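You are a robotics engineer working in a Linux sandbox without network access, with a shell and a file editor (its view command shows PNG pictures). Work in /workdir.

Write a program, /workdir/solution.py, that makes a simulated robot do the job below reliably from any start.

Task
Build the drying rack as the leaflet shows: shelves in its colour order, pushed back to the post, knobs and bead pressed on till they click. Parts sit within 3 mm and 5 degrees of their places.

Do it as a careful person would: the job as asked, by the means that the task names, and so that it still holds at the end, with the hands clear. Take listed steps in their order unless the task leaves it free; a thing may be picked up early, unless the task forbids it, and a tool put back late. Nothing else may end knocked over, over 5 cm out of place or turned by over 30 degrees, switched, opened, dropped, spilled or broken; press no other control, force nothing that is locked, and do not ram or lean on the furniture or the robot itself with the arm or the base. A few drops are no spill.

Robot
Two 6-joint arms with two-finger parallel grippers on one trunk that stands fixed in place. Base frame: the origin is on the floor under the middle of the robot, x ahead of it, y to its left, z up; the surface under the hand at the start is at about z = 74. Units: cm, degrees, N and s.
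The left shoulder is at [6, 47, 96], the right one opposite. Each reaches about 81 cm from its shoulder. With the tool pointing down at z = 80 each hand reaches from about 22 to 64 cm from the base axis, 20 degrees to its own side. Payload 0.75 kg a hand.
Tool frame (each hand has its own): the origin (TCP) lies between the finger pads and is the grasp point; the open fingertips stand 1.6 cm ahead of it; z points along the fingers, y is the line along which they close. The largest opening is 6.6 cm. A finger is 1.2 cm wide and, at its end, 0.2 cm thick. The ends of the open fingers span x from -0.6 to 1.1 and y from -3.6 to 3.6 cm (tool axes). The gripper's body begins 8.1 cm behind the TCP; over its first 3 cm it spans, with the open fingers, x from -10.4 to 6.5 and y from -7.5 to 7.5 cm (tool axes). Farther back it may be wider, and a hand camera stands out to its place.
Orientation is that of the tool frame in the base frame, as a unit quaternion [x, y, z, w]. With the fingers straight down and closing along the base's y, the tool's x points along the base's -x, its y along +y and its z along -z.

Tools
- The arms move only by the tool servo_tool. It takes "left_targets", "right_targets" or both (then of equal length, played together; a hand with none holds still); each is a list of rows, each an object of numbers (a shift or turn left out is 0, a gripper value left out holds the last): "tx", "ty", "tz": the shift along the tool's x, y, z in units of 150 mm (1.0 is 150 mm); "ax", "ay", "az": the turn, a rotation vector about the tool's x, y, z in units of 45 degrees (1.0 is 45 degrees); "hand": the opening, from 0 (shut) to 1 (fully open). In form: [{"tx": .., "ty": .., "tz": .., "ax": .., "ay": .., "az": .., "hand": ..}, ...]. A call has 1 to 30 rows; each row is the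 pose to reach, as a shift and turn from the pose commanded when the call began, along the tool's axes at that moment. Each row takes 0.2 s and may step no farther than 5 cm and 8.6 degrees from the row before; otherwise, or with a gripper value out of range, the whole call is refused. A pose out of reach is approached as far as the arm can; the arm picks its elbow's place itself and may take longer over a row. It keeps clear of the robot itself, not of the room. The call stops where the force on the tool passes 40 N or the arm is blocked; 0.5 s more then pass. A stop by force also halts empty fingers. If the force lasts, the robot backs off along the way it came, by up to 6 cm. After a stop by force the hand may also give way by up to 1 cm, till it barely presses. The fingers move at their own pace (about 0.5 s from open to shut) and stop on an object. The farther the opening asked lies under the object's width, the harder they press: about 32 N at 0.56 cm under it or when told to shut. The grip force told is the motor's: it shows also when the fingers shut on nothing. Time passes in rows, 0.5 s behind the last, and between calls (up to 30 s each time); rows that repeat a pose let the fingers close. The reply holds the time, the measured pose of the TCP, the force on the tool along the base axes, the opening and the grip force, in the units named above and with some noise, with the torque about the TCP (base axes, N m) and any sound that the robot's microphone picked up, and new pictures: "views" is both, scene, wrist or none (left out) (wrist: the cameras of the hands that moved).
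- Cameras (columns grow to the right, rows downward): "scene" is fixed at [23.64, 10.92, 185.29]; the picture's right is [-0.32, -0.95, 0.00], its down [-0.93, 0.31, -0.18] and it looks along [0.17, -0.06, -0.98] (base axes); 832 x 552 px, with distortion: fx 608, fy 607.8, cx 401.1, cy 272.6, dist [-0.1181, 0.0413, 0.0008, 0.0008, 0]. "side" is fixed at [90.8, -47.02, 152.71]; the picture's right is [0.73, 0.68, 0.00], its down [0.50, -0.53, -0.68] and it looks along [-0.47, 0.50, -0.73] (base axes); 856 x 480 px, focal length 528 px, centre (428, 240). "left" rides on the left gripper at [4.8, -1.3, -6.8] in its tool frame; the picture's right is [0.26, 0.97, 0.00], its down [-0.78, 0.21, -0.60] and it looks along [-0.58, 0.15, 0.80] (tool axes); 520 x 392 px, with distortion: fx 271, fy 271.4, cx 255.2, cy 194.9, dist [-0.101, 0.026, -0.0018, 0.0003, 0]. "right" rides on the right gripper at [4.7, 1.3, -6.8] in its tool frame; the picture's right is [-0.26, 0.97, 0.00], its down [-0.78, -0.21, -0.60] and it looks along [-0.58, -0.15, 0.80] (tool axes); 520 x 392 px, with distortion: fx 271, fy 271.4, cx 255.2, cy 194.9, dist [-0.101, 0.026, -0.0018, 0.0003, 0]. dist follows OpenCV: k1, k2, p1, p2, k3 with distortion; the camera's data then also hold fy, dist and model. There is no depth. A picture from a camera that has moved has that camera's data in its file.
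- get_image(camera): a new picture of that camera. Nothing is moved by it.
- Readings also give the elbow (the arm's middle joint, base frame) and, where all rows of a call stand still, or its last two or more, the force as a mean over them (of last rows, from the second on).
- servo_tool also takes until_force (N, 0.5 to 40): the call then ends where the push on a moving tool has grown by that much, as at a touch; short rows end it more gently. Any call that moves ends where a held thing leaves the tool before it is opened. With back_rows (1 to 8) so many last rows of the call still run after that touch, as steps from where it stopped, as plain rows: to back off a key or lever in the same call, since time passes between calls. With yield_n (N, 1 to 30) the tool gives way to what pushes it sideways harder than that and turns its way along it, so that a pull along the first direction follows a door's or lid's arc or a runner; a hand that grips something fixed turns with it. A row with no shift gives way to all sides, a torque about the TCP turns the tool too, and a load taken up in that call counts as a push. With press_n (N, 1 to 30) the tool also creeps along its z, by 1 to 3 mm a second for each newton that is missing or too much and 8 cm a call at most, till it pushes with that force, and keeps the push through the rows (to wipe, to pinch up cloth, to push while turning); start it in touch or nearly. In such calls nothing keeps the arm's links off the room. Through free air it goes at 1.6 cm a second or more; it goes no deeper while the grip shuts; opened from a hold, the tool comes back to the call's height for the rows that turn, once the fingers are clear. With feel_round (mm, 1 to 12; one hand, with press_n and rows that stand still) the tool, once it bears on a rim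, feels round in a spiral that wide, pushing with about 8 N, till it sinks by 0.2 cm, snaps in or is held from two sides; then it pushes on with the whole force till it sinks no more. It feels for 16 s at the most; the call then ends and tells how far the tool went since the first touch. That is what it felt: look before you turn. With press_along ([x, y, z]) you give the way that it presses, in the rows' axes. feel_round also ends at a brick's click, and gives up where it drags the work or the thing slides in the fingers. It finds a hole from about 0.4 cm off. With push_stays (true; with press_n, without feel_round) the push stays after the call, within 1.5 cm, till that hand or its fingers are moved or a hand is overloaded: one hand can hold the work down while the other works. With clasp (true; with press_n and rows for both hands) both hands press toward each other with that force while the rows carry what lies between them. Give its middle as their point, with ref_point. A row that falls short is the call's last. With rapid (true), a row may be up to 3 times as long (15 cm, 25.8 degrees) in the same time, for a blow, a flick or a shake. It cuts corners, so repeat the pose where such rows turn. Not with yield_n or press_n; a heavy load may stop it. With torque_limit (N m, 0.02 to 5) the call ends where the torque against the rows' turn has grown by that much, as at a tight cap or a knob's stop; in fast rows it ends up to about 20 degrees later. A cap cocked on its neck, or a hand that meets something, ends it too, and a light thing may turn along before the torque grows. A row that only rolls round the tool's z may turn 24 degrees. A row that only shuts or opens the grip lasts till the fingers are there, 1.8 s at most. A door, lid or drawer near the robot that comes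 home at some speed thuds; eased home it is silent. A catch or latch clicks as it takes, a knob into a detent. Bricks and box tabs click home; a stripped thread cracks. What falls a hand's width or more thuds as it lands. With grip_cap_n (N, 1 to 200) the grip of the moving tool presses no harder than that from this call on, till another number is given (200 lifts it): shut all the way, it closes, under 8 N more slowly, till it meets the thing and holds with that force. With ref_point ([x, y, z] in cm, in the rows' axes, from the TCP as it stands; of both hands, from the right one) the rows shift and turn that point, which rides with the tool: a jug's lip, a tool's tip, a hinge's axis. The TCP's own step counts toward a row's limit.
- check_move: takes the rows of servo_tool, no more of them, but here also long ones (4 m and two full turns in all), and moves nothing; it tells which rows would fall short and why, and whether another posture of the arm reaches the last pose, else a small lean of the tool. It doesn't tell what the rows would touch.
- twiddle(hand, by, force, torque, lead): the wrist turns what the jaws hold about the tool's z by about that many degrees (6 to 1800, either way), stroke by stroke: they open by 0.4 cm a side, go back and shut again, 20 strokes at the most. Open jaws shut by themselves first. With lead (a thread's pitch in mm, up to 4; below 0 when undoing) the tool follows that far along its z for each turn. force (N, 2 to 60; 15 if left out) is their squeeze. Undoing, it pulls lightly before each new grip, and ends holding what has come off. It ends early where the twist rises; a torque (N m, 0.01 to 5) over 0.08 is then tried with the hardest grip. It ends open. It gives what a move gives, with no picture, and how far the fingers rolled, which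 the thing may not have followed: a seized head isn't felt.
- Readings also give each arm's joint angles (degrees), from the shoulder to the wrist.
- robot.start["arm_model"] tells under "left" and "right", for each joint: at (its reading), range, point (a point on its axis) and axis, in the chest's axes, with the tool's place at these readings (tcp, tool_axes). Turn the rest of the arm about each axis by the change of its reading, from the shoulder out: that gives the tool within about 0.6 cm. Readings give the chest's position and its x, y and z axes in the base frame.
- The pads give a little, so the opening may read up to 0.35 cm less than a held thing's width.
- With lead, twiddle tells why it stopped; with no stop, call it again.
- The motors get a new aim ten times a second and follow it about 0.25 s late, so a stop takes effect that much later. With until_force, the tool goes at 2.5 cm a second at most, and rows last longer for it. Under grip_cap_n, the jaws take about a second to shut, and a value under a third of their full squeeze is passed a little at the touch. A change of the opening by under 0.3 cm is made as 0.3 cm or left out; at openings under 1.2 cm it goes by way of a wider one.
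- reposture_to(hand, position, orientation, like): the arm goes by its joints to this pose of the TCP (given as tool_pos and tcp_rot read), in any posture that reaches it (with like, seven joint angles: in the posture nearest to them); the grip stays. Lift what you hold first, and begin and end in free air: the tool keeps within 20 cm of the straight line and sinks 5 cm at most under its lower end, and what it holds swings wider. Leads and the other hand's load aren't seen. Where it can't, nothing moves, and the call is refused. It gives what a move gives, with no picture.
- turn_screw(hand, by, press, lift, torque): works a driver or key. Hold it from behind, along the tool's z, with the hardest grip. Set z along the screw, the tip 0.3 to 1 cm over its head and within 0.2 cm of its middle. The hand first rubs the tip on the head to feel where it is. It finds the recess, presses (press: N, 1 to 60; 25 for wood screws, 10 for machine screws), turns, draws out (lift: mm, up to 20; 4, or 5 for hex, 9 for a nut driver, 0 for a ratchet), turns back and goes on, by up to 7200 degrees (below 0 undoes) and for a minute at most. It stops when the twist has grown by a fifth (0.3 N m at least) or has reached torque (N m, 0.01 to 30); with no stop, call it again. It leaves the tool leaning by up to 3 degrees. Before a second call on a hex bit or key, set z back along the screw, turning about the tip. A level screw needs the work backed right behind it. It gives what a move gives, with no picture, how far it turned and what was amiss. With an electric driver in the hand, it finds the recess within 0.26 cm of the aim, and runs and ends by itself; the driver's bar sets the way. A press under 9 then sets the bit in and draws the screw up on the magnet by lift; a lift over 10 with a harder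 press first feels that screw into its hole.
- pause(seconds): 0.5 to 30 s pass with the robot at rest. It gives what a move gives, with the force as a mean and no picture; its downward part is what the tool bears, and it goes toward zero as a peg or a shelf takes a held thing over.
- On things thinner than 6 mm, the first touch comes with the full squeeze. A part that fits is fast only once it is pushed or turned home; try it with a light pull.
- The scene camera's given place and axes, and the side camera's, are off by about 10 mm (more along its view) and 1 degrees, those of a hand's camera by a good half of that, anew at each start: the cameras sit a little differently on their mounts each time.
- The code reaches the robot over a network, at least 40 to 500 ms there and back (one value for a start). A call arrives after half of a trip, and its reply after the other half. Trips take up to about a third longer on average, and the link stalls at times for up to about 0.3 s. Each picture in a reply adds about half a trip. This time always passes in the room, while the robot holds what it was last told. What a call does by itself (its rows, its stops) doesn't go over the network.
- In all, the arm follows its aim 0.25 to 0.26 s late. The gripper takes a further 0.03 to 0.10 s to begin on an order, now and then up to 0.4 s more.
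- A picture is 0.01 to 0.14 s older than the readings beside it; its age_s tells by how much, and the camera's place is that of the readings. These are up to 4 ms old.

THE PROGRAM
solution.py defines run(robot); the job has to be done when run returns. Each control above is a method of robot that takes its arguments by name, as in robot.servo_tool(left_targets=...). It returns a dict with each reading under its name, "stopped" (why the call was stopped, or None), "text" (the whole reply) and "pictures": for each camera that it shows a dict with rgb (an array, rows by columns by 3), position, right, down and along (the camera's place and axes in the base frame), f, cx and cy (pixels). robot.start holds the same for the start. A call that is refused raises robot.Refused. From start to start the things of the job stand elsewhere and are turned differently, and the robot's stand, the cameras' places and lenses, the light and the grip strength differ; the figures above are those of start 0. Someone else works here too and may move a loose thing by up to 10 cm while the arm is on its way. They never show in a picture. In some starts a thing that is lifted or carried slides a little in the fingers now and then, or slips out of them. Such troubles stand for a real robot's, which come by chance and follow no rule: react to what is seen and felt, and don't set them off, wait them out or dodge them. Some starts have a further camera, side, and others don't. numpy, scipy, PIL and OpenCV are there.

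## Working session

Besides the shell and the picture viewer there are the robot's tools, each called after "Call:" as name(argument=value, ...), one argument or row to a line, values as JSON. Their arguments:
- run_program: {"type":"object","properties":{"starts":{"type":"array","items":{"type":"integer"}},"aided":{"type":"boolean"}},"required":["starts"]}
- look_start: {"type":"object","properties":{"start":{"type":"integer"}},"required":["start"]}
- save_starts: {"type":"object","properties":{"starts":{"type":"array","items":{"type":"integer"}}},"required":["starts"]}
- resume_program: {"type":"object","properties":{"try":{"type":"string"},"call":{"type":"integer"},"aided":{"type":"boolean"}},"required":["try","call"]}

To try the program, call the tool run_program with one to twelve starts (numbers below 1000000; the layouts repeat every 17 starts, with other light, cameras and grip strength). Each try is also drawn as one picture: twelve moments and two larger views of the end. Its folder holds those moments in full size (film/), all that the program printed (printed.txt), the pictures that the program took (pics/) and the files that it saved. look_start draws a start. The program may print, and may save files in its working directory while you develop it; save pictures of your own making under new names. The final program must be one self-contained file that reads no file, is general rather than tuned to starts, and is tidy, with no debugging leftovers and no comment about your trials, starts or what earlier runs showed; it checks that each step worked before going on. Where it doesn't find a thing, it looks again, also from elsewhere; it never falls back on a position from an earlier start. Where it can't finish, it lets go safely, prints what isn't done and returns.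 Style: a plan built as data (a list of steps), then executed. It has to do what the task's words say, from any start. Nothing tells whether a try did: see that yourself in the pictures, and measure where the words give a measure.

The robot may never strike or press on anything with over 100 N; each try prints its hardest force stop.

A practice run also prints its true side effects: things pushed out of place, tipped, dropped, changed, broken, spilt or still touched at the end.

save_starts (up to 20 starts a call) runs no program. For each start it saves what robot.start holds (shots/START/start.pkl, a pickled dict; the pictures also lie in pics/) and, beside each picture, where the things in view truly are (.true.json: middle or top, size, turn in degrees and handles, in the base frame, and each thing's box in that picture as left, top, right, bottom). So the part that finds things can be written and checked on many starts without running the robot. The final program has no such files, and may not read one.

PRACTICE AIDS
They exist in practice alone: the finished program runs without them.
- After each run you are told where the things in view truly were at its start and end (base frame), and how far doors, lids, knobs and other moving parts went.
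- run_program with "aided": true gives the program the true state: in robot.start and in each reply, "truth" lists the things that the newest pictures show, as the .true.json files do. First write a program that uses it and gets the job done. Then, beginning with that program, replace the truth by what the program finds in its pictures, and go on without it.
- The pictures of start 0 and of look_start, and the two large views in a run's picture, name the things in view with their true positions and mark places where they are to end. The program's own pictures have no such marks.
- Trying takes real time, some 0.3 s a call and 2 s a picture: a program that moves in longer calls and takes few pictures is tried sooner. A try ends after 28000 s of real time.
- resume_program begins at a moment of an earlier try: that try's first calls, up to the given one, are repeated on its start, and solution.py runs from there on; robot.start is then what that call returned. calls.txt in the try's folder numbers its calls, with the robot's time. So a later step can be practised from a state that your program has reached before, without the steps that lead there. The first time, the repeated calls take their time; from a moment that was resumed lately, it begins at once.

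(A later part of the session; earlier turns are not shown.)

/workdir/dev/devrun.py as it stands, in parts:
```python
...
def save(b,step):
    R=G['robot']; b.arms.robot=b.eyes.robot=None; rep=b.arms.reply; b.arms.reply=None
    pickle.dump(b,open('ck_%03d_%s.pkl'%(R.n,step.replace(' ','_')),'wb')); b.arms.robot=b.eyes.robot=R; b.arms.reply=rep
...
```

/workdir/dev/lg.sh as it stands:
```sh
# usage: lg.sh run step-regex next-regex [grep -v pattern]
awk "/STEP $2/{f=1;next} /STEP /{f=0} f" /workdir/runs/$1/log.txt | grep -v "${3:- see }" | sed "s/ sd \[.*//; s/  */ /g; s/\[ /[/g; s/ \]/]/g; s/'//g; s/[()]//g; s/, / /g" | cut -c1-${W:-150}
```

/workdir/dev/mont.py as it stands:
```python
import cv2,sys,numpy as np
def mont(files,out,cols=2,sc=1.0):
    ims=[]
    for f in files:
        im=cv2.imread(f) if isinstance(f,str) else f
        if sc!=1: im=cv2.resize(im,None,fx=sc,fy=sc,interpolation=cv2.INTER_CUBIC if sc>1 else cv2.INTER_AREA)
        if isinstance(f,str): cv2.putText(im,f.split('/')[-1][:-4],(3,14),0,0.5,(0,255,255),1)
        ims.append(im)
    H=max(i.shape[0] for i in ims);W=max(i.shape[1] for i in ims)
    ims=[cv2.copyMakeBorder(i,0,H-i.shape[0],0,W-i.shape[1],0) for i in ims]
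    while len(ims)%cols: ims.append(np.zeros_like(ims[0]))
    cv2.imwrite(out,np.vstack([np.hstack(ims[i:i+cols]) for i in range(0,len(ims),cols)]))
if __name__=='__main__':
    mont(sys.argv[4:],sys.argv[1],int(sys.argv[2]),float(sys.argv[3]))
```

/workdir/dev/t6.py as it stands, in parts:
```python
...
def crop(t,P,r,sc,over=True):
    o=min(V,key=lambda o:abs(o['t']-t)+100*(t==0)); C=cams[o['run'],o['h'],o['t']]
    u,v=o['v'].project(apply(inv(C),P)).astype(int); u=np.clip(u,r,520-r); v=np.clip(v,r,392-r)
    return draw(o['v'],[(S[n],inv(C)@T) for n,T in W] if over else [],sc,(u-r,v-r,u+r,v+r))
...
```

View /workdir/v/m.jpg

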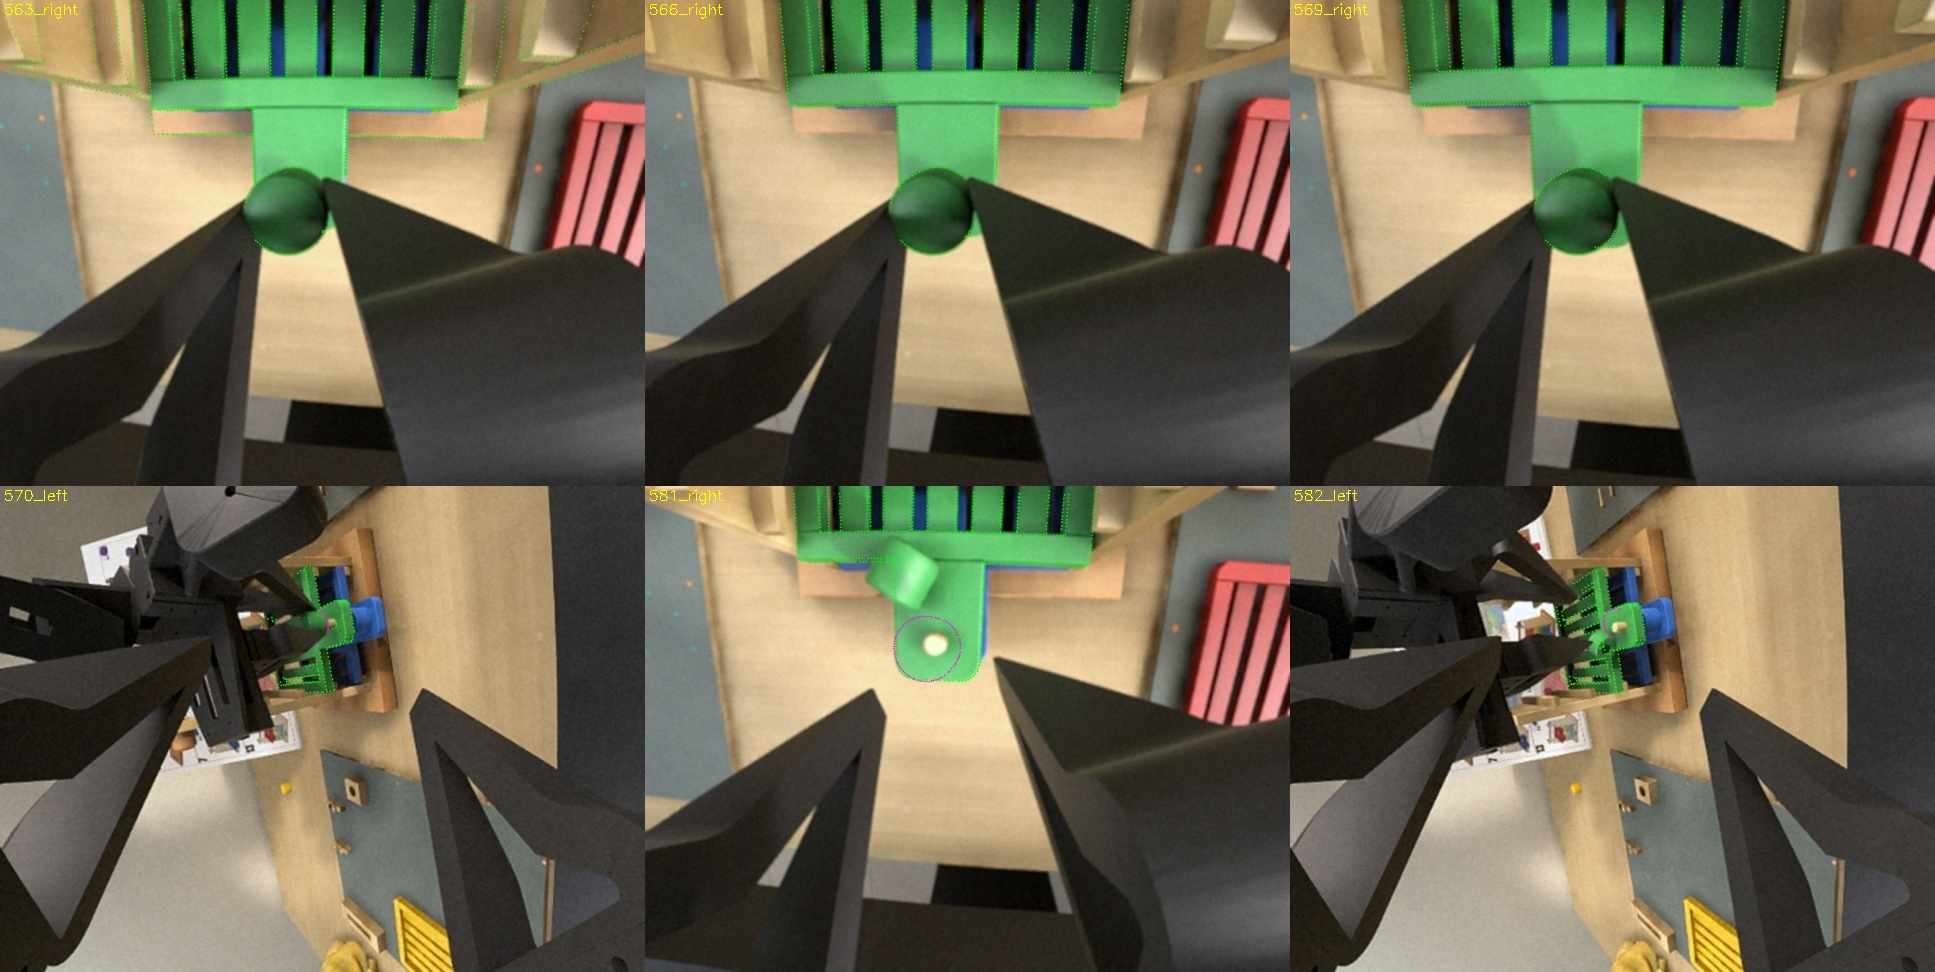

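```bash
cd /workdir && ls runs/055_start147/ runs/055_start147/pics | head -40 | tr '\n' ' '; python - <<'E'
from PIL import Image
R='runs/055_start147/ov/'
ims=[Image.open(R+f) for f in ('564_left.jpg','567_left.jpg','570_left.jpg','582_left.jpg')]
print(ims[0].size)
W=Image.new('RGB',(1600,1200))
for k,im in enumerate(ims):
    W.paste(im.crop((460,160,620,280)).resize((800,600),Image.BICUBIC),((k%2)*800,(k//2)*600))
W.save('v/m.jpg',quality=90)
E
```

```text
runs/055_start147/: calls.pkl calls.txt ck_000_survey.pkl ck_009_leaflet.pkl ck_010_base.pkl ck_045_left_panel.pkl ck_078_right_panel.pkl ck_125_post.pkl ck_155_push.pkl ck_168_yoke.pkl ck_233_rod.pkl ck_304_bead.pkl ck_366_blue_shelf.pkl ck_366_room.pkl ck_423_blue_knob.pkl ck_457_check1.pkl ck_505_green_shelf.pkl ck_546_green_knob.pkl film film.png log.txt ov pics printed.txt solution.py  runs/055_start147/pics: 000_left.json 000_left.png 000_right.json 000_right.png 000_scene.json 000_scene.png 000_side.json 000_side.png 004_scene.json 004_scene.png 007_left.json 007_left.png (1040, 784)
```

View /workdir/v/m.jpg

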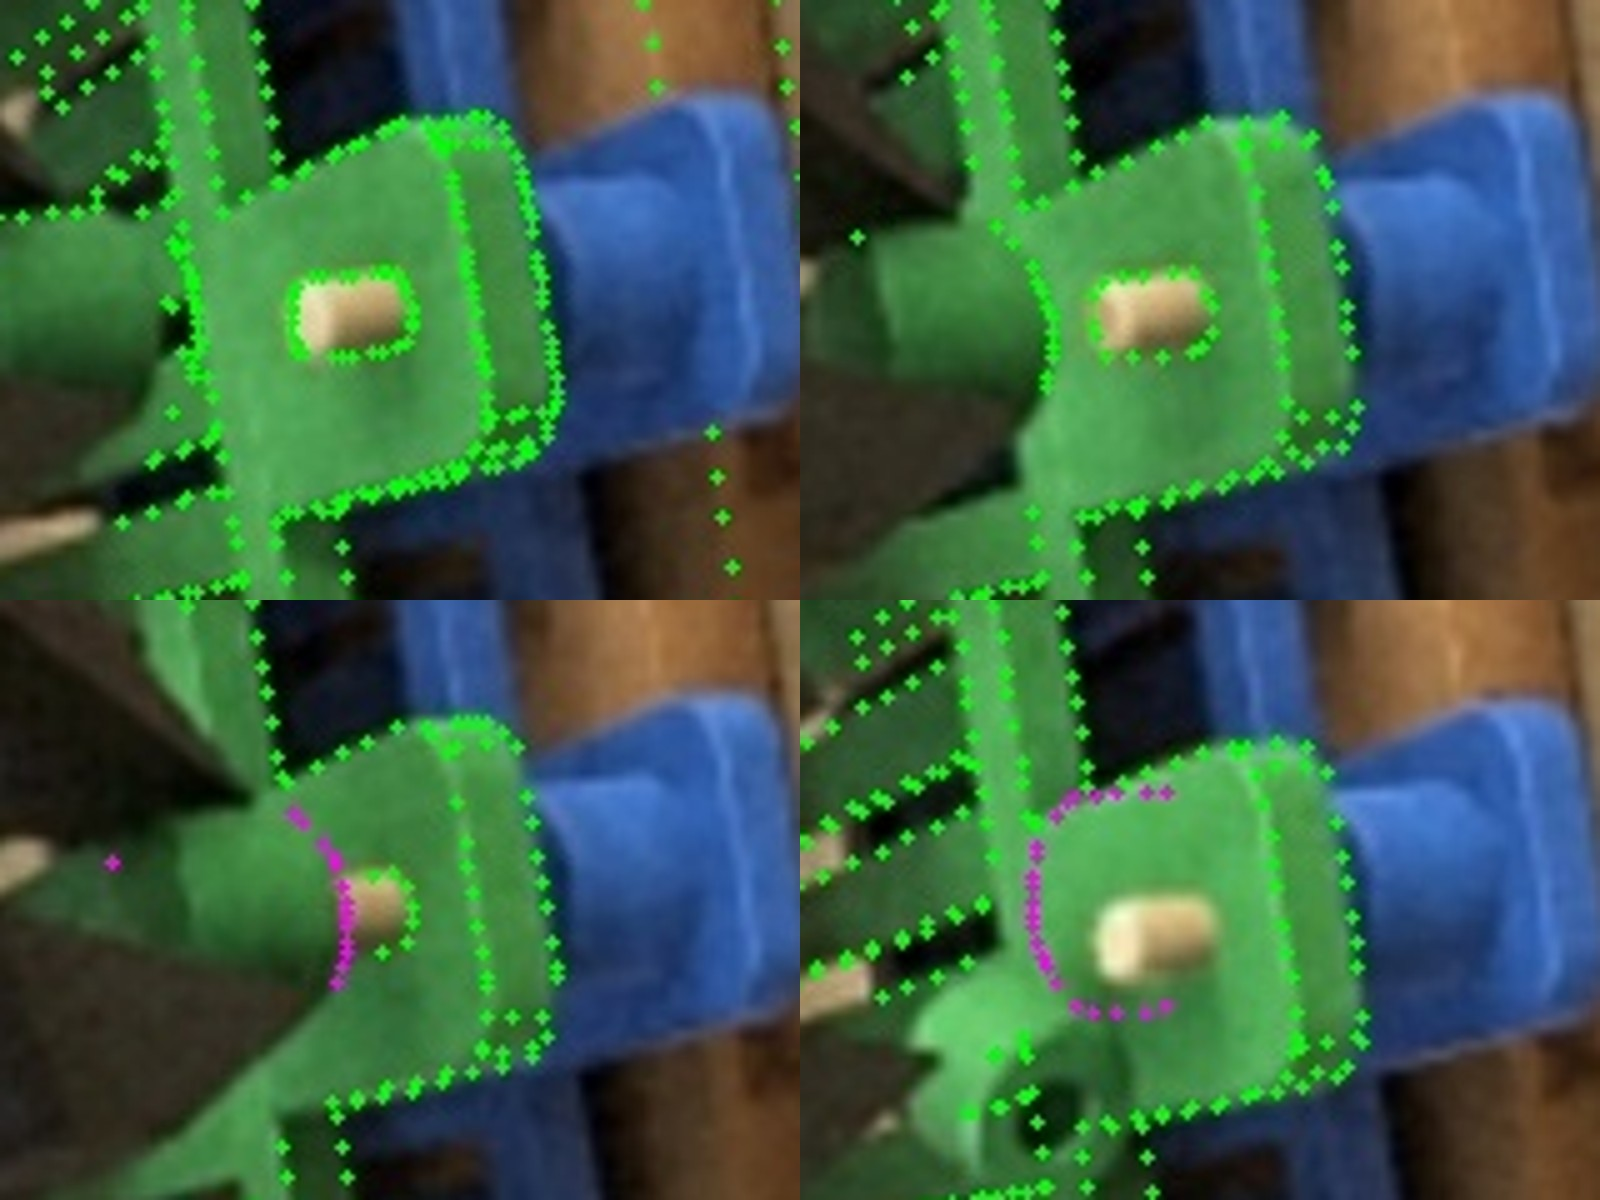

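```bash
cd /workdir && W=150 bash dev/lg.sh 055_start167 "yellow knob" | grep -v "spot\|note fits" | head -70; echo; W=150 bash dev/lg.sh 055_start148 "yellow knob" | grep -v "note fits" | head -90
```

```text
 658 929.0 hole yellow knob 0.99 slant 0.92
 658 929.0 note lie 0 lead 0.15 slant 0.92
 658 929.0 note choice yellow knob left cost 2.0 grip 8 stops 2
 664 941.8 miss take [-0.16 0.14 -0.]
 666 943.9 note grip yellow knob 2.00 for 2.10 force 33.3
 677 963.7 nose 3.29 [0.05 -0.08 0.] [0.08 -0.64 -0.18] [-2.4 7.9 0.0] lean 0.05
 677 963.7 note peck yellow knob 1.0 [0. 0.] mouth [-0. 0.01 -0.]
 680 966.8 nose 1.84 [-0.22 0.15 -0.] [-0.39 0.24 0.21] [1.0 -4.0 1.7] lean 0.04
 683 970.4 nose 1.95 [-0.03 0.12 -0.] [-0.41 0.36 -0.15] [1.6 -3.8 3.9] lean 0.06
 684 973.4 nose 0.54 [0.07 0.11 -0.] [0.25 -0.1 -0.06] [-0.5 -3.0 4.5] lean 0.06
 686 973.4 nose 0.76 [0.09 0.27 -0.] [-7.29 1.49 0.92] [-0.5 -3.0 4.5] lean -0.54
 687 978.2 note wiggled
 689 978.2 nose 0.75 [0.08 0.26 -0.] [-3.9 1.09 1.54] [-4.0 11.7 1.1] lean -0.79
 690 980.3 press 2 sunk -0.00 left [0.06 -0.01 0.01 0.06 0.05 -0.12] [-1.6 0.5 5.3]
 691 981.8 press 4 sunk 0.02 left [0.05 0.04 -0.03 -0.07 -0.21 0.21] [-1.1 0.0 7.2]
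 692 983.2 press 6 sunk 0.03 left [0.04 0.04 -0.01 0.36 -0.2  -0.23] [-3.8 0.3 9.8]
 693 984.7 press 8 sunk 0.04 left [0.05 0.05 0.  0.17 -0.2  -0.07] [-3.2 1.8 13.1]
 694 986.2 press 10 sunk 0.08 left [0.04 0.06 -0.04 0.02 -0.06 -0.01] [-3.5 2.7 16.0]
 695 987.6 press 12 sunk 0.12 left [0.03 0.03 -0.04 0.1  0.05 -0.23] [-3.9 4.0 17.9]
 696 989.1 press 14 sunk 0.28 left [0.08 0.06 -0.15 -0.29 0.15 0.1] [-1.9 0.3 17.2]
 701 994.3 seat yellow knob [0.01 -0.01 -1.04 -0.07 -0.05 0.01]
 703 994.3 seat yellow shelf [-0.01 -0.53 -0.07 0.08 0.02 -0.89]
 705 998.0 TROUBLE the yellow knob is not where it was
 745 1061.2 miss poke [0.09 -0.1 -0.03]
 748 1064.5 seat yellow shelf [0. -0.06 -0.07 0.01 -0.12 -0.87]
 750 1066.8 TROUBLE the yellow knob is not where it was
 784 1122.9 TROUBLE the yellow knob is not where it was
 818 1174.6 TROUBLE the yellow knob is not where it was
 851 1224.3 TROUBLE the yellow knob is not where it was
 890 1287.5 miss poke [-0.24 -0.08 -0.11]
 891 1289.0 press 2 sunk 0.45 left [-0.12 0.15 -0.45 0.35 0.36 0.01] [-0.1 -0.3 2.8]
 892 1290.5 press 4 sunk 1.19 left [-0.05 0.22 -0.73 0.75 0.49 0.09] [1.3 -2.6 2.2]
 893 1291.9 press 6 sunk 1.99 left [-0.06 0.15 -0.79 1.47 0.51 0.23] [0.2 -0.2 7.3]
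 894 1293.6 press 8 sunk 2.22 left [-0.24 0.16 -0.25 -1.2  -0.78 -0.1] [5.7 -7.3 8.1]
 895 1295.1 press 10 sunk 2.28 left [-0.17 0.03 -0.08 -1.86 -1.07 -0.32] [-0.1 -3.7 19.4]
 896 1296.6 press 12 sunk 2.25 left [-0.18 -0.01 0.03 0.43 -0.05 0.28] [-6.6 10.0 16.3]
 897 1298.1 press 14 sunk 2.32 left [-0.25 -0.07 -0.06 -0.11 -0.01 -0.07] [-1.4 -2.8 25.5]
 898 1299.6 press 16 sunk 2.33 left [-0.24 -0.11 -0.01 -0.31 0.06 -0.22] [-3.3 -0.4 28.0]
 899 1301.2 press 18 sunk 2.37 left [-0.26 -0.18 -0.05 -0.95 -0.12 -0.33] [-3.0 -4.3 31.9]
 900 1302.7 press 20 sunk 2.39 left [-0.22 -0.18 -0.03 -1.02 -0.33 -0.32] [-3.5 -4.6 34.9]
 904 1308.3 seat yellow shelf [0.03 -0.13 -0.05 -0.24 -0.03 -0.11]
 904 1308.3 TROUBLE the yellow knob has not clicked
 936 1358.7 TROUBLE the yellow knob is not where it was
 968 1408.2 TROUBLE the yellow knob is not where it was
 999 1456.1 TROUBLE the yellow knob is not where it was
1031 1505.8 TROUBLE the yellow knob is not where it was
1031 1505.8 GIVE UP

 642 1078.7 hole yellow knob 1.01 slant 0.90
 642 1078.7 note lie 0 lead 0.14 slant 0.90
 642 1078.7 note choice yellow knob left cost 2.0 grip 9 stops 2
 649 1091.5 miss take [0.22 -0.05 0.22]
 651 1094.0 note grip yellow knob 2.00 for 2.10 force 25.1
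 662 1112.2 nose 4.16 [-0.59 1.63 -0.] [2.46 -1.43 0.07] [0.3 -2.6 2.2] lean 0.01
 662 1112.2 note peck yellow knob 1.0 [0. 0.] mouth [0. 0.06 -0.]
 665 1116.2 nose 2.22 [-0.11 0.23 -0.] [-1.64 0.2 0.28] [-0.2 -2.6 3.4] lean -0.16
 665 1116.2 TROUBLE the yellow knob cannot be seen in the fingers
 673 1127.7 nose 4.10 [-0.17 1.36 -0.] [-13.6 -0.04 0.39] [-2.3 -1.8 6.7] lean -0.82
 673 1127.7 note peck yellow knob 1.0 [0. 0.] mouth [-0. 0.03 -0.01]
 676 1131.7 nose 2.60 [-0.2 -0.25 0.] [-4.88 0.56 -0.18] [-5.4 6.2 15.5] lean -0.65
 679 1135.6 nose 2.07 [0.32 -1.46 0.] [0.14 1.32 -2.2] [-9.5 8.9 15.2] lean -0.64
 682 1140.0 nose 2.08 [0.52 -1.56 0.] [0.62 0.72 -0.82] [-13.4 10.8 13.4] lean -0.59
 685 1148.6 ! servo_tool stopped in row 7 left hand: the force on the tool passed its limit at 40 N the readings are from after the stop; the commande
 685 1148.6 TROUBLE the move was hindered: stopped in row 7 left hand: the force on the tool passed its limit at 40 N the readings are from after the 
 693 1158.5 nose 2.34 [0.18 -1.37 0.] [12.89 1.6 0.77] [-0.5 -2.2 3.7] lean -0.31
 693 1158.5 note peck yellow knob 1.0 [0. 0.] mouth [0. 0. 0.]
 696 1163.2 nose 3.52 [0.08 -0.95 0.] [-2.58 0.26 -0.61] [-4.1 1.0 7.5] lean -0.54
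 699 1167.1 nose 3.37 [0.35 1.5 0.] [-7.2 1.26 -4.09] [-8.7 1.4 13.7] lean -0.46
 702 1171.1 nose 2.51 [0.57 1.25 0.] [-10.72 3.32 1.84] [-6.7 5.8 19.9] lean -0.70
 704 1177.5 ! servo_tool stopped in row 7 left hand: the force on the tool passed its limit at 40 N the readings are from after the stop; the commande
 704 1177.5 TROUBLE the move was hindered: stopped in row 7 left hand: the force on the tool passed its limit at 40 N the readings are from after the 
 717 1202.6 note choice yellow knob left cost 7.4 grip 10 stops 2
 723 1217.0 miss take [-0.26 0.08 -0.13]
 725 1219.5 note grip yellow knob 1.98 for 2.10 force 24.8
 732 1233.3 nose 2.61 [0.25 0.22 0.] [13.45 0.2 0.06] [-3.3 4.7 2.4] lean 0.05
 732 1233.3 note peck yellow knob 1.0 [0. 0.] mouth [-0.01 0.04 0.01]
 735 1237.9 nose 2.25 [-0.07 0.37 0.] [0.57 -0.18 0.47] [0.0 -2.5 3.0] lean 0.06
 738 1242.3 nose 2.05 [0.07 -0.02 -0.] [0.11 0.15 -0.25] [0.2 -1.2 2.2] lean 0.06
 739 1246.3 nose 0.58 [0.05 0.13 0.] [0.11 0.05 -0.05] [-1.4 -1.3 3.4] lean 0.06
 741 1246.3 nose 0.90 [0.01 0.19 0.] [-5.52 0.04 -0.72] [-1.4 -1.3 3.4] lean -0.39
 742 1251.9 note wiggled
 744 1251.9 nose 0.89 [0.12 0.2 0.] [-4.91 0.72 -2.82] [-3.2 3.7 6.2] lean -0.76
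 744 1251.9 note peck yellow knob 1.0 [0. 0.] mouth [-0.01 0.03 0.01]
 747 1256.7 nose 1.40 [0.07 -0. -0.] [9.75 -0.03 -0.09] [-1.3 -1.0 2.5] lean 0.06
 748 1260.6 nose 0.09 [-0.15 -0.07 0.] [-0.27 0.29 0.07] [-2.3 4.3 1.9] lean 0.06
 750 1260.6 nose 0.09 [-0.05 0. 0.] [-0.08 0.52 0.5] [-2.3 4.3 1.9] lean 0.08
 751 1263.6 press 2 sunk 0.25 left [-0.04 -0.02 -0.24 0.04 0.16 0.11] [-1.0 -0.3 4.1]
 752 1265.2 press 4 sunk 0.51 left [-0.07 -0.  -0.26 0.3  -0.01 -0.3] [-0.6 -1.9 6.3]
 753 1266.9 press 6 sunk 0.64 left [-0.06 -0.04 -0.13 -0.2  -0.29 -0.22] [-3.3 2.9 10.5]
 754 1268.6 press 8 sunk 0.72 left [-0.06 0.03 -0.08 0.16 -0.1  -0.33] [-1.8 -2.8 11.5]
 755 1270.3 press 10 sunk 0.74 left [-0.04 -0.  -0.03 -0.04 -0.06 -0.42] [-1.7 -1.9 15.1]
 756 1272.0 ! servo_tool None {heard: snap}
 756 1272.0 press 12 sunk 0.90 left [0.  -0.02 -0.15 -0.14 0.29 -0.9] [-1.4 -3.3 17.3]
 761 1277.8 seat yellow knob [0.02 0.01 0.05 -0.83 0.44 -0.01]
 763 1277.8 seat yellow shelf [0.05 0.6 -0.03 0.03 -0.02 -0.46]
```

```bash
cd /workdir && R=runs/055_start167/ov; ls $R | awk -F_ '$1>=660 && $1<=706' | tr '\n' ' '; W=150 bash dev/lg.sh 055_start167 "yellow knob" XXX | awk '$1>=660 && $1<=705' | grep "see.*knob"; python dev/mont.py v/m.jpg 4 0.48 $(for n in $(ls $R | awk -F_ '$1>=668 && $1<=701'); do echo $R/$n; done)
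```

```text
661_left.jpg 668_left.jpg 670_left.jpg 672_left.jpg 676_left.jpg 677_right.jpg 679_left.jpg 680_right.jpg 682_left.jpg 683_right.jpg 685_left.jpg 686_right.jpg 688_left.jpg 689_right.jpg 700_left.jpg 701_right.jpg 702_left.jpg 703_right.jpg 705_left.jpg  661 937.5 see left yellow knob sup 0.92 n 75 far 14 sur 3 [0.01 -0.07 0.35 0.05 -0.06 0.21]
 668 945.8 see left yellow knob sup 0.81 n 57 far 10 sur 13 [0.06 -0.11 -0.1 3.19 1.56 0.55]
 670 947.3 see left yellow knob sup 0.80 n 59 far 10 sur 5 [0.01 -0.03 -0.06 1.19 0.97 0.27]
 672 948.7 see left yellow knob sup 0.79 n 58 far 10 sur 4 [0.02 -0.03 -0.01 0.6 1.07 0.12]
 676 963.7 see left yellow knob sup 0.64 n 59 far 10 sur 28 [-0.04 0.02 0.07 -0.29 0.63 -0.05]
 677 963.7 see right yellow knob sup 0.78 n 23 far 28 sur 8 [-0.02 0.34 0.06 -0.31 -0.07 -0.76]
 679 966.8 see left yellow knob sup 0.72 n 60 far 10 sur 9 [0.03 -0.06 -0. 0.07 -0.15 0.]
 680 966.8 see right yellow knob sup 0.76 n 22 far 28 sur 5 [-0.02 -0.03 0.03 1.24 0.11 0.15]
 682 970.4 see left yellow knob sup 0.73 n 61 far 10 sur 1 [0.01 -0.03 0. 0.31 0.02 0.02]
 683 970.4 see right yellow knob sup 0.79 n 21 far 28 sur 7 [-0.02 -0.05 0.05 1.59 0.26 -0.17]
 685 973.4 see left yellow knob sup 0.79 n 55 far 10 sur 25 [0.04 -0.01 0.35 1.3 -1.67 -0.28]
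 686 973.4 see right yellow knob sup 0.54 n 24 far 28 sur 5 [0.01 0.15 0.06 1.5 0.25 -1.25]
 688 978.2 see left yellow knob sup 0.75 n 57 far 10 sur 4 [0.02 -0.03 0.11 0.31 -1.13 -0.06]
 689 978.2 see right yellow knob sup 0.60 n 20 far 28 sur 7 [0.06 0.19 0.05 0.49 -0.51 0.31]
 700 994.3 see left yellow knob sup 0.32 n 92 far 11 sur 35 [0.48 -0.22 -2.3 0.89 -0.31 0.36]
 701 994.3 see right yellow knob sup 0.48 n 28 far 28 sur 12 [0.1 -1.17 -0.22 -0.71 0.05 0.14]
 705 998.0 see left yellow knob sup 0.46 n 41 far 14 sur 40 [0.2 0.6 -0.12 0.2 -0.35 -0.55]
```

View /workdir/v/m.jpg

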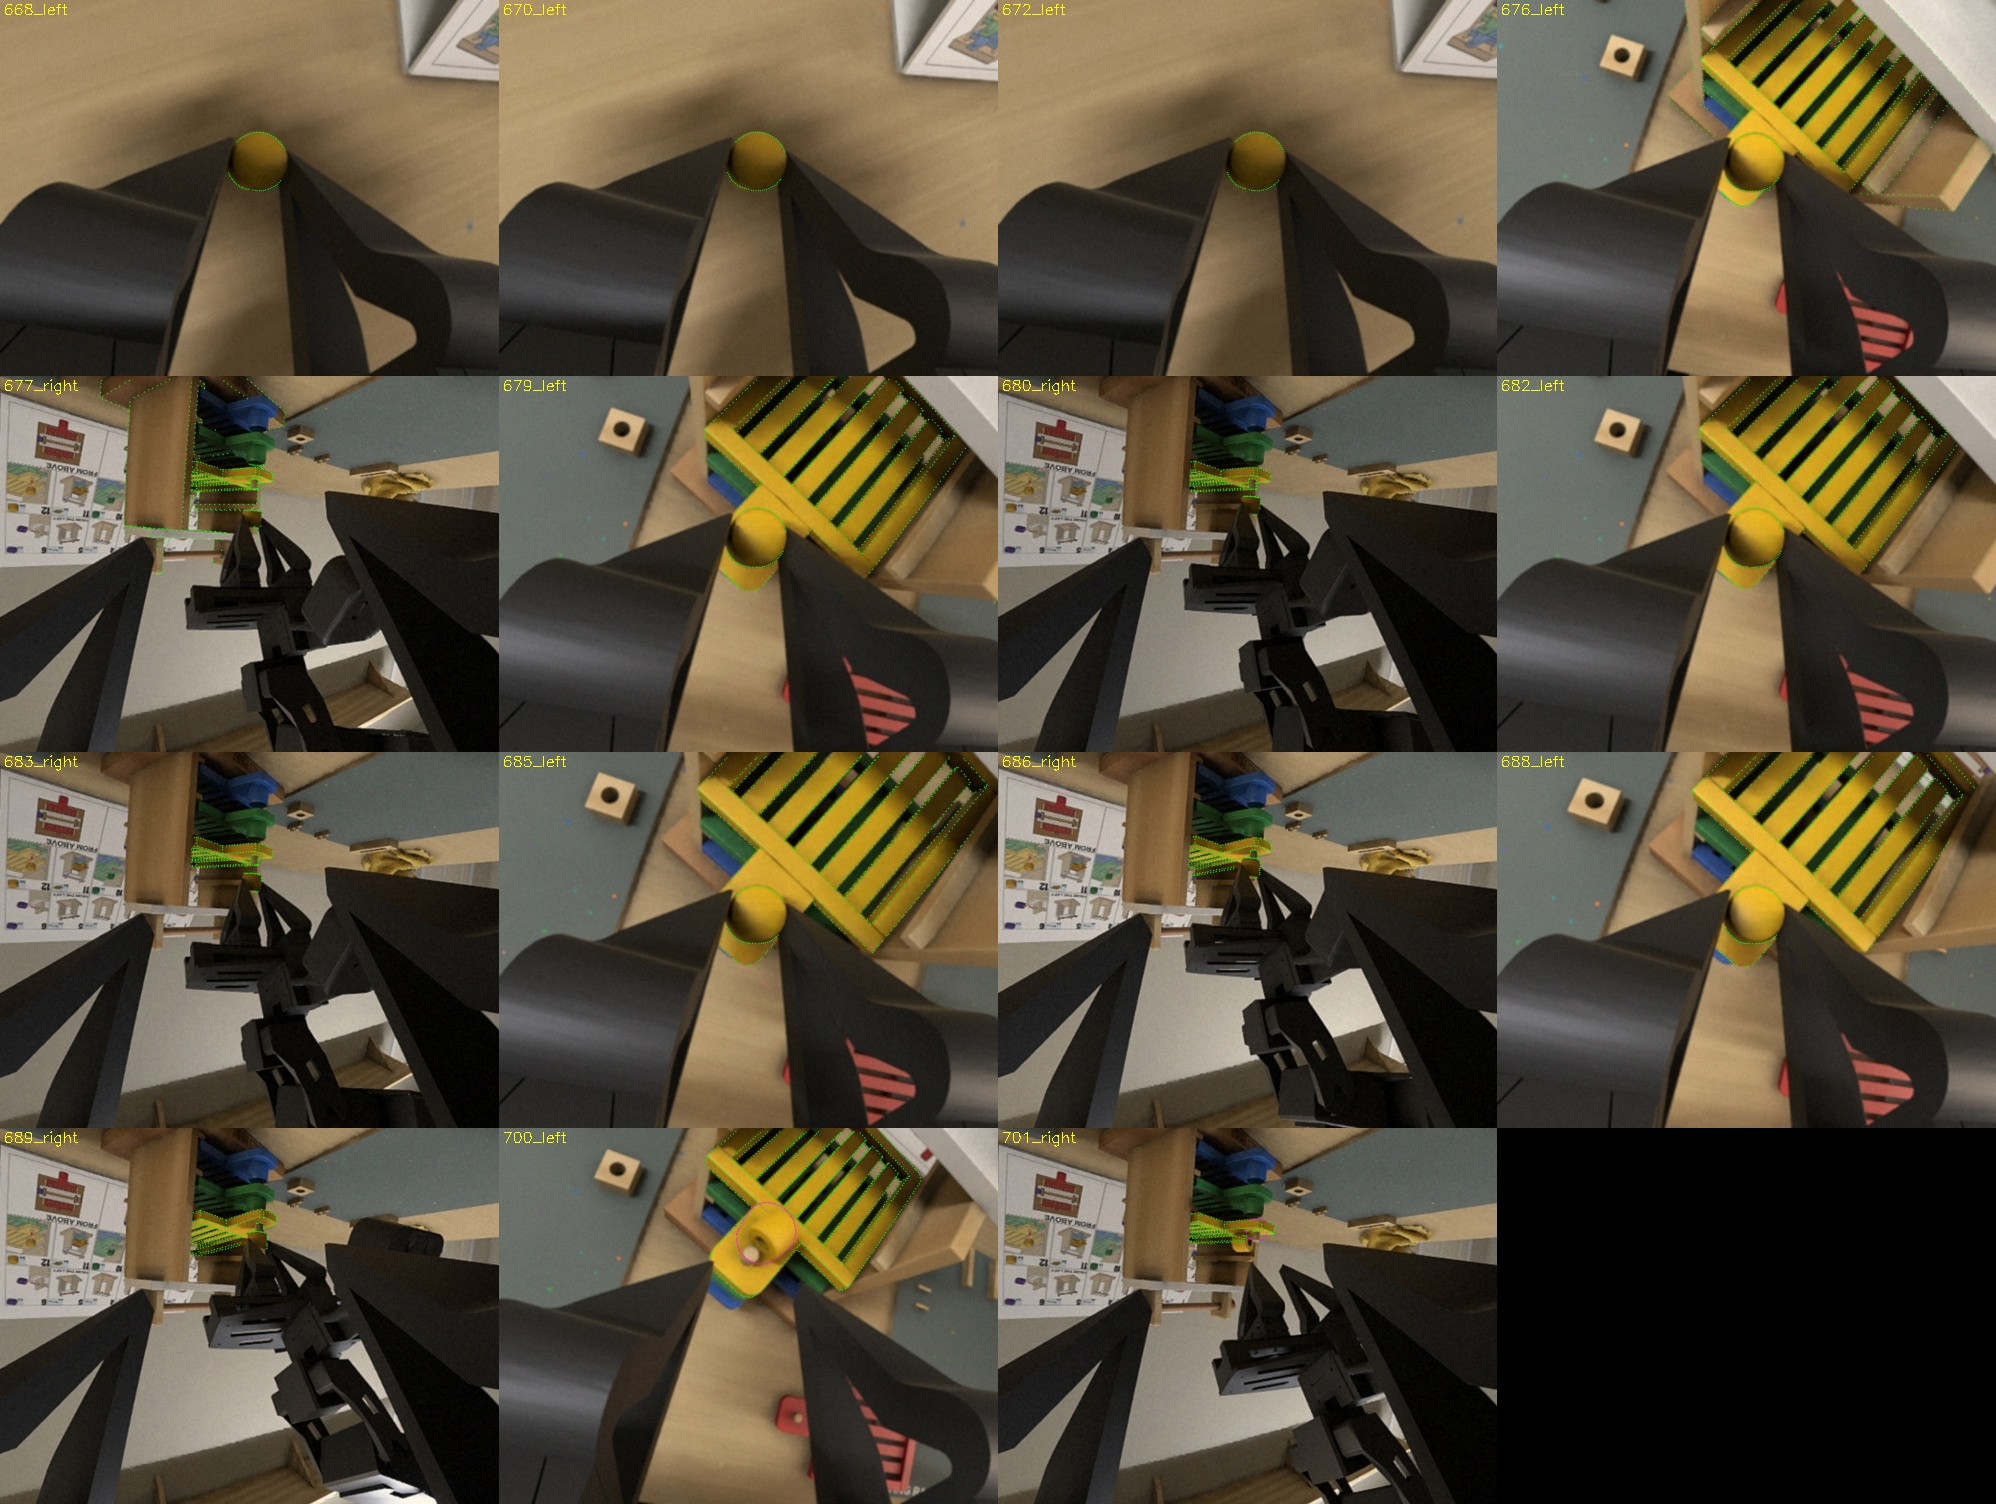

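```bash
cd /workdir && R=runs/055_start148/ov; ls $R | awk -F_ '$1>=640 && $1<=706' | tr '\n' ' '; W=150 bash dev/lg.sh 055_start148 "yellow knob" XXX | awk '$1>=640 && $1<=704' | grep "see.*knob"; python dev/mont.py v/m.jpg 4 0.48 $(for n in $(ls $R | awk -F_ '$1>=642 && $1<=679' | head -16); do echo $R/$n; done)
```

```text
640_right.jpg 642_left.jpg 644_left.jpg 653_left.jpg 655_left.jpg 657_left.jpg 661_left.jpg 662_right.jpg 664_left.jpg 665_right.jpg 669_left.jpg 672_left.jpg 673_right.jpg 675_left.jpg 676_right.jpg 678_left.jpg 679_right.jpg 681_left.jpg 682_right.jpg 689_left.jpg 692_left.jpg 693_right.jpg 695_left.jpg 696_right.jpg 698_left.jpg 699_right.jpg 701_left.jpg 702_right.jpg  642 1078.7 see left yellow knob sup 0.94 n 62 far 16 sur 2 [-0.13 -0. 0.28 0.23 0.63 -0.14]
 644 1083.7 see left yellow knob sup 0.89 n 70 far 13 sur 1 [0.02 0. 0.07 -0.56 -0.13 0.09]
 653 1096.1 see left yellow knob sup 0.96 n 59 far 9 sur 6 [0.01 0.02 0.06 2.7 0.73 1.26]
 655 1098.2 see left yellow knob sup 0.98 n 57 far 9 sur 1 [-0. 0. 0.03 0.65 0.18 0.31]
 657 1100.3 see left yellow knob sup 0.98 n 58 far 9 sur 1 [-0. 0.01 -0.01 0.39 0.1 0.13]
 661 1112.2 see left yellow knob sup 0.76 n 66 far 10 sur 5822 [-0.43 1.62 1.44 0.2 -0.4 -2.42]
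 662 1112.2 see right yellow knob sup 0.21 n 42 far 25 sur 19 [0.48 -0.39 -0.07 -0.47 -0.71 0.16]
 664 1116.2 see left yellow knob sup 0.55 n 57 far 9 sur 2123 [0.42 -1.7 -1.16 7.85 1.06 3.85]
 665 1116.2 see right yellow knob sup 0.12 n 41 far 27 sur 17 [-0.34 0.45 0.05 1.06 1.47 -0.33]
 669 1121.4 see left yellow knob sup 0.49 n 75 far 9 sur 5 [0.28 1.11 -2.09 -10.96 -2.07 -4.29]
 672 1127.7 see left yellow knob sup 0.69 n 77 far 10 sur 268 [-0.43 1.02 1.76 6.03 1.77 1.47]
 673 1127.7 see right yellow knob sup 0.37 n 41 far 26 sur 38 [0.63 0.25 0.15 -2.66 3.89 -1.37]
 675 1131.7 see left yellow knob sup 0.68 n 79 far 10 sur 682 [0.27 -0.91 -0.15 4.53 1.66 2.]
 676 1131.7 see right yellow knob sup 0.07 n 41 far 27 sur 13 [-0.05 0.22 0.07 -0.04 -0.03 -0.23]
 678 1135.6 see left yellow knob sup 0.77 n 73 far 8 sur 621 [0.09 -0.79 -1.13 0.11 -0.82 2.13]
 679 1135.6 see right yellow knob sup 0.31 n 33 far 28 sur 13 [-0.14 0.09 0.05 -0.15 1.02 -0.4]
 681 1140.0 see left yellow knob sup 0.80 n 77 far 8 sur 37 [-0.07 0.07 -0.31 -0.58 -0.23 0.21]
 682 1140.0 see right yellow knob sup 0.30 n 33 far 27 sur 10 [0.07 0.13 0.04 -0.2 0.41 -0.17]
 689 1152.9 see left yellow knob sup 0.76 n 70 far 7 sur 3 [-0.04 -0.02 -0.83 -2.65 -0.13 0.68]
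 692 1158.5 see left yellow knob sup 0.71 n 66 far 7 sur 90 [-0.19 -0.02 -0.56 -1.9 -0.46 0.8]
 693 1158.5 see right yellow knob sup 0.30 n 19 far 19 sur 6 [-0.11 0.03 -0. -0.46 1.37 -0.3]
 695 1163.2 see left yellow knob sup 0.69 n 69 far 6 sur 1567 [-0.04 0.86 -0.5 -2.65 0.51 0.03]
 698 1167.1 see left yellow knob sup 0.89 n 56 far 9 sur 942 [-0.64 0.61 2.43 2.08 0.22 3.2]
 699 1167.1 see right yellow knob sup 0.18 n 54 far 19 sur 7 [0.27 0.27 0.16 0.67 -1.2 0.97]
 701 1171.1 see left yellow knob sup 0.87 n 41 far 10 sur 1056 [-0.33 -1.01 0.19 9.83 7.1 4.29]
 702 1171.1 see right yellow knob sup 0.67 n 30 far 19 sur 29 [-1.2 -0.28 0.13 -0.5 6.21 -1.5]
```

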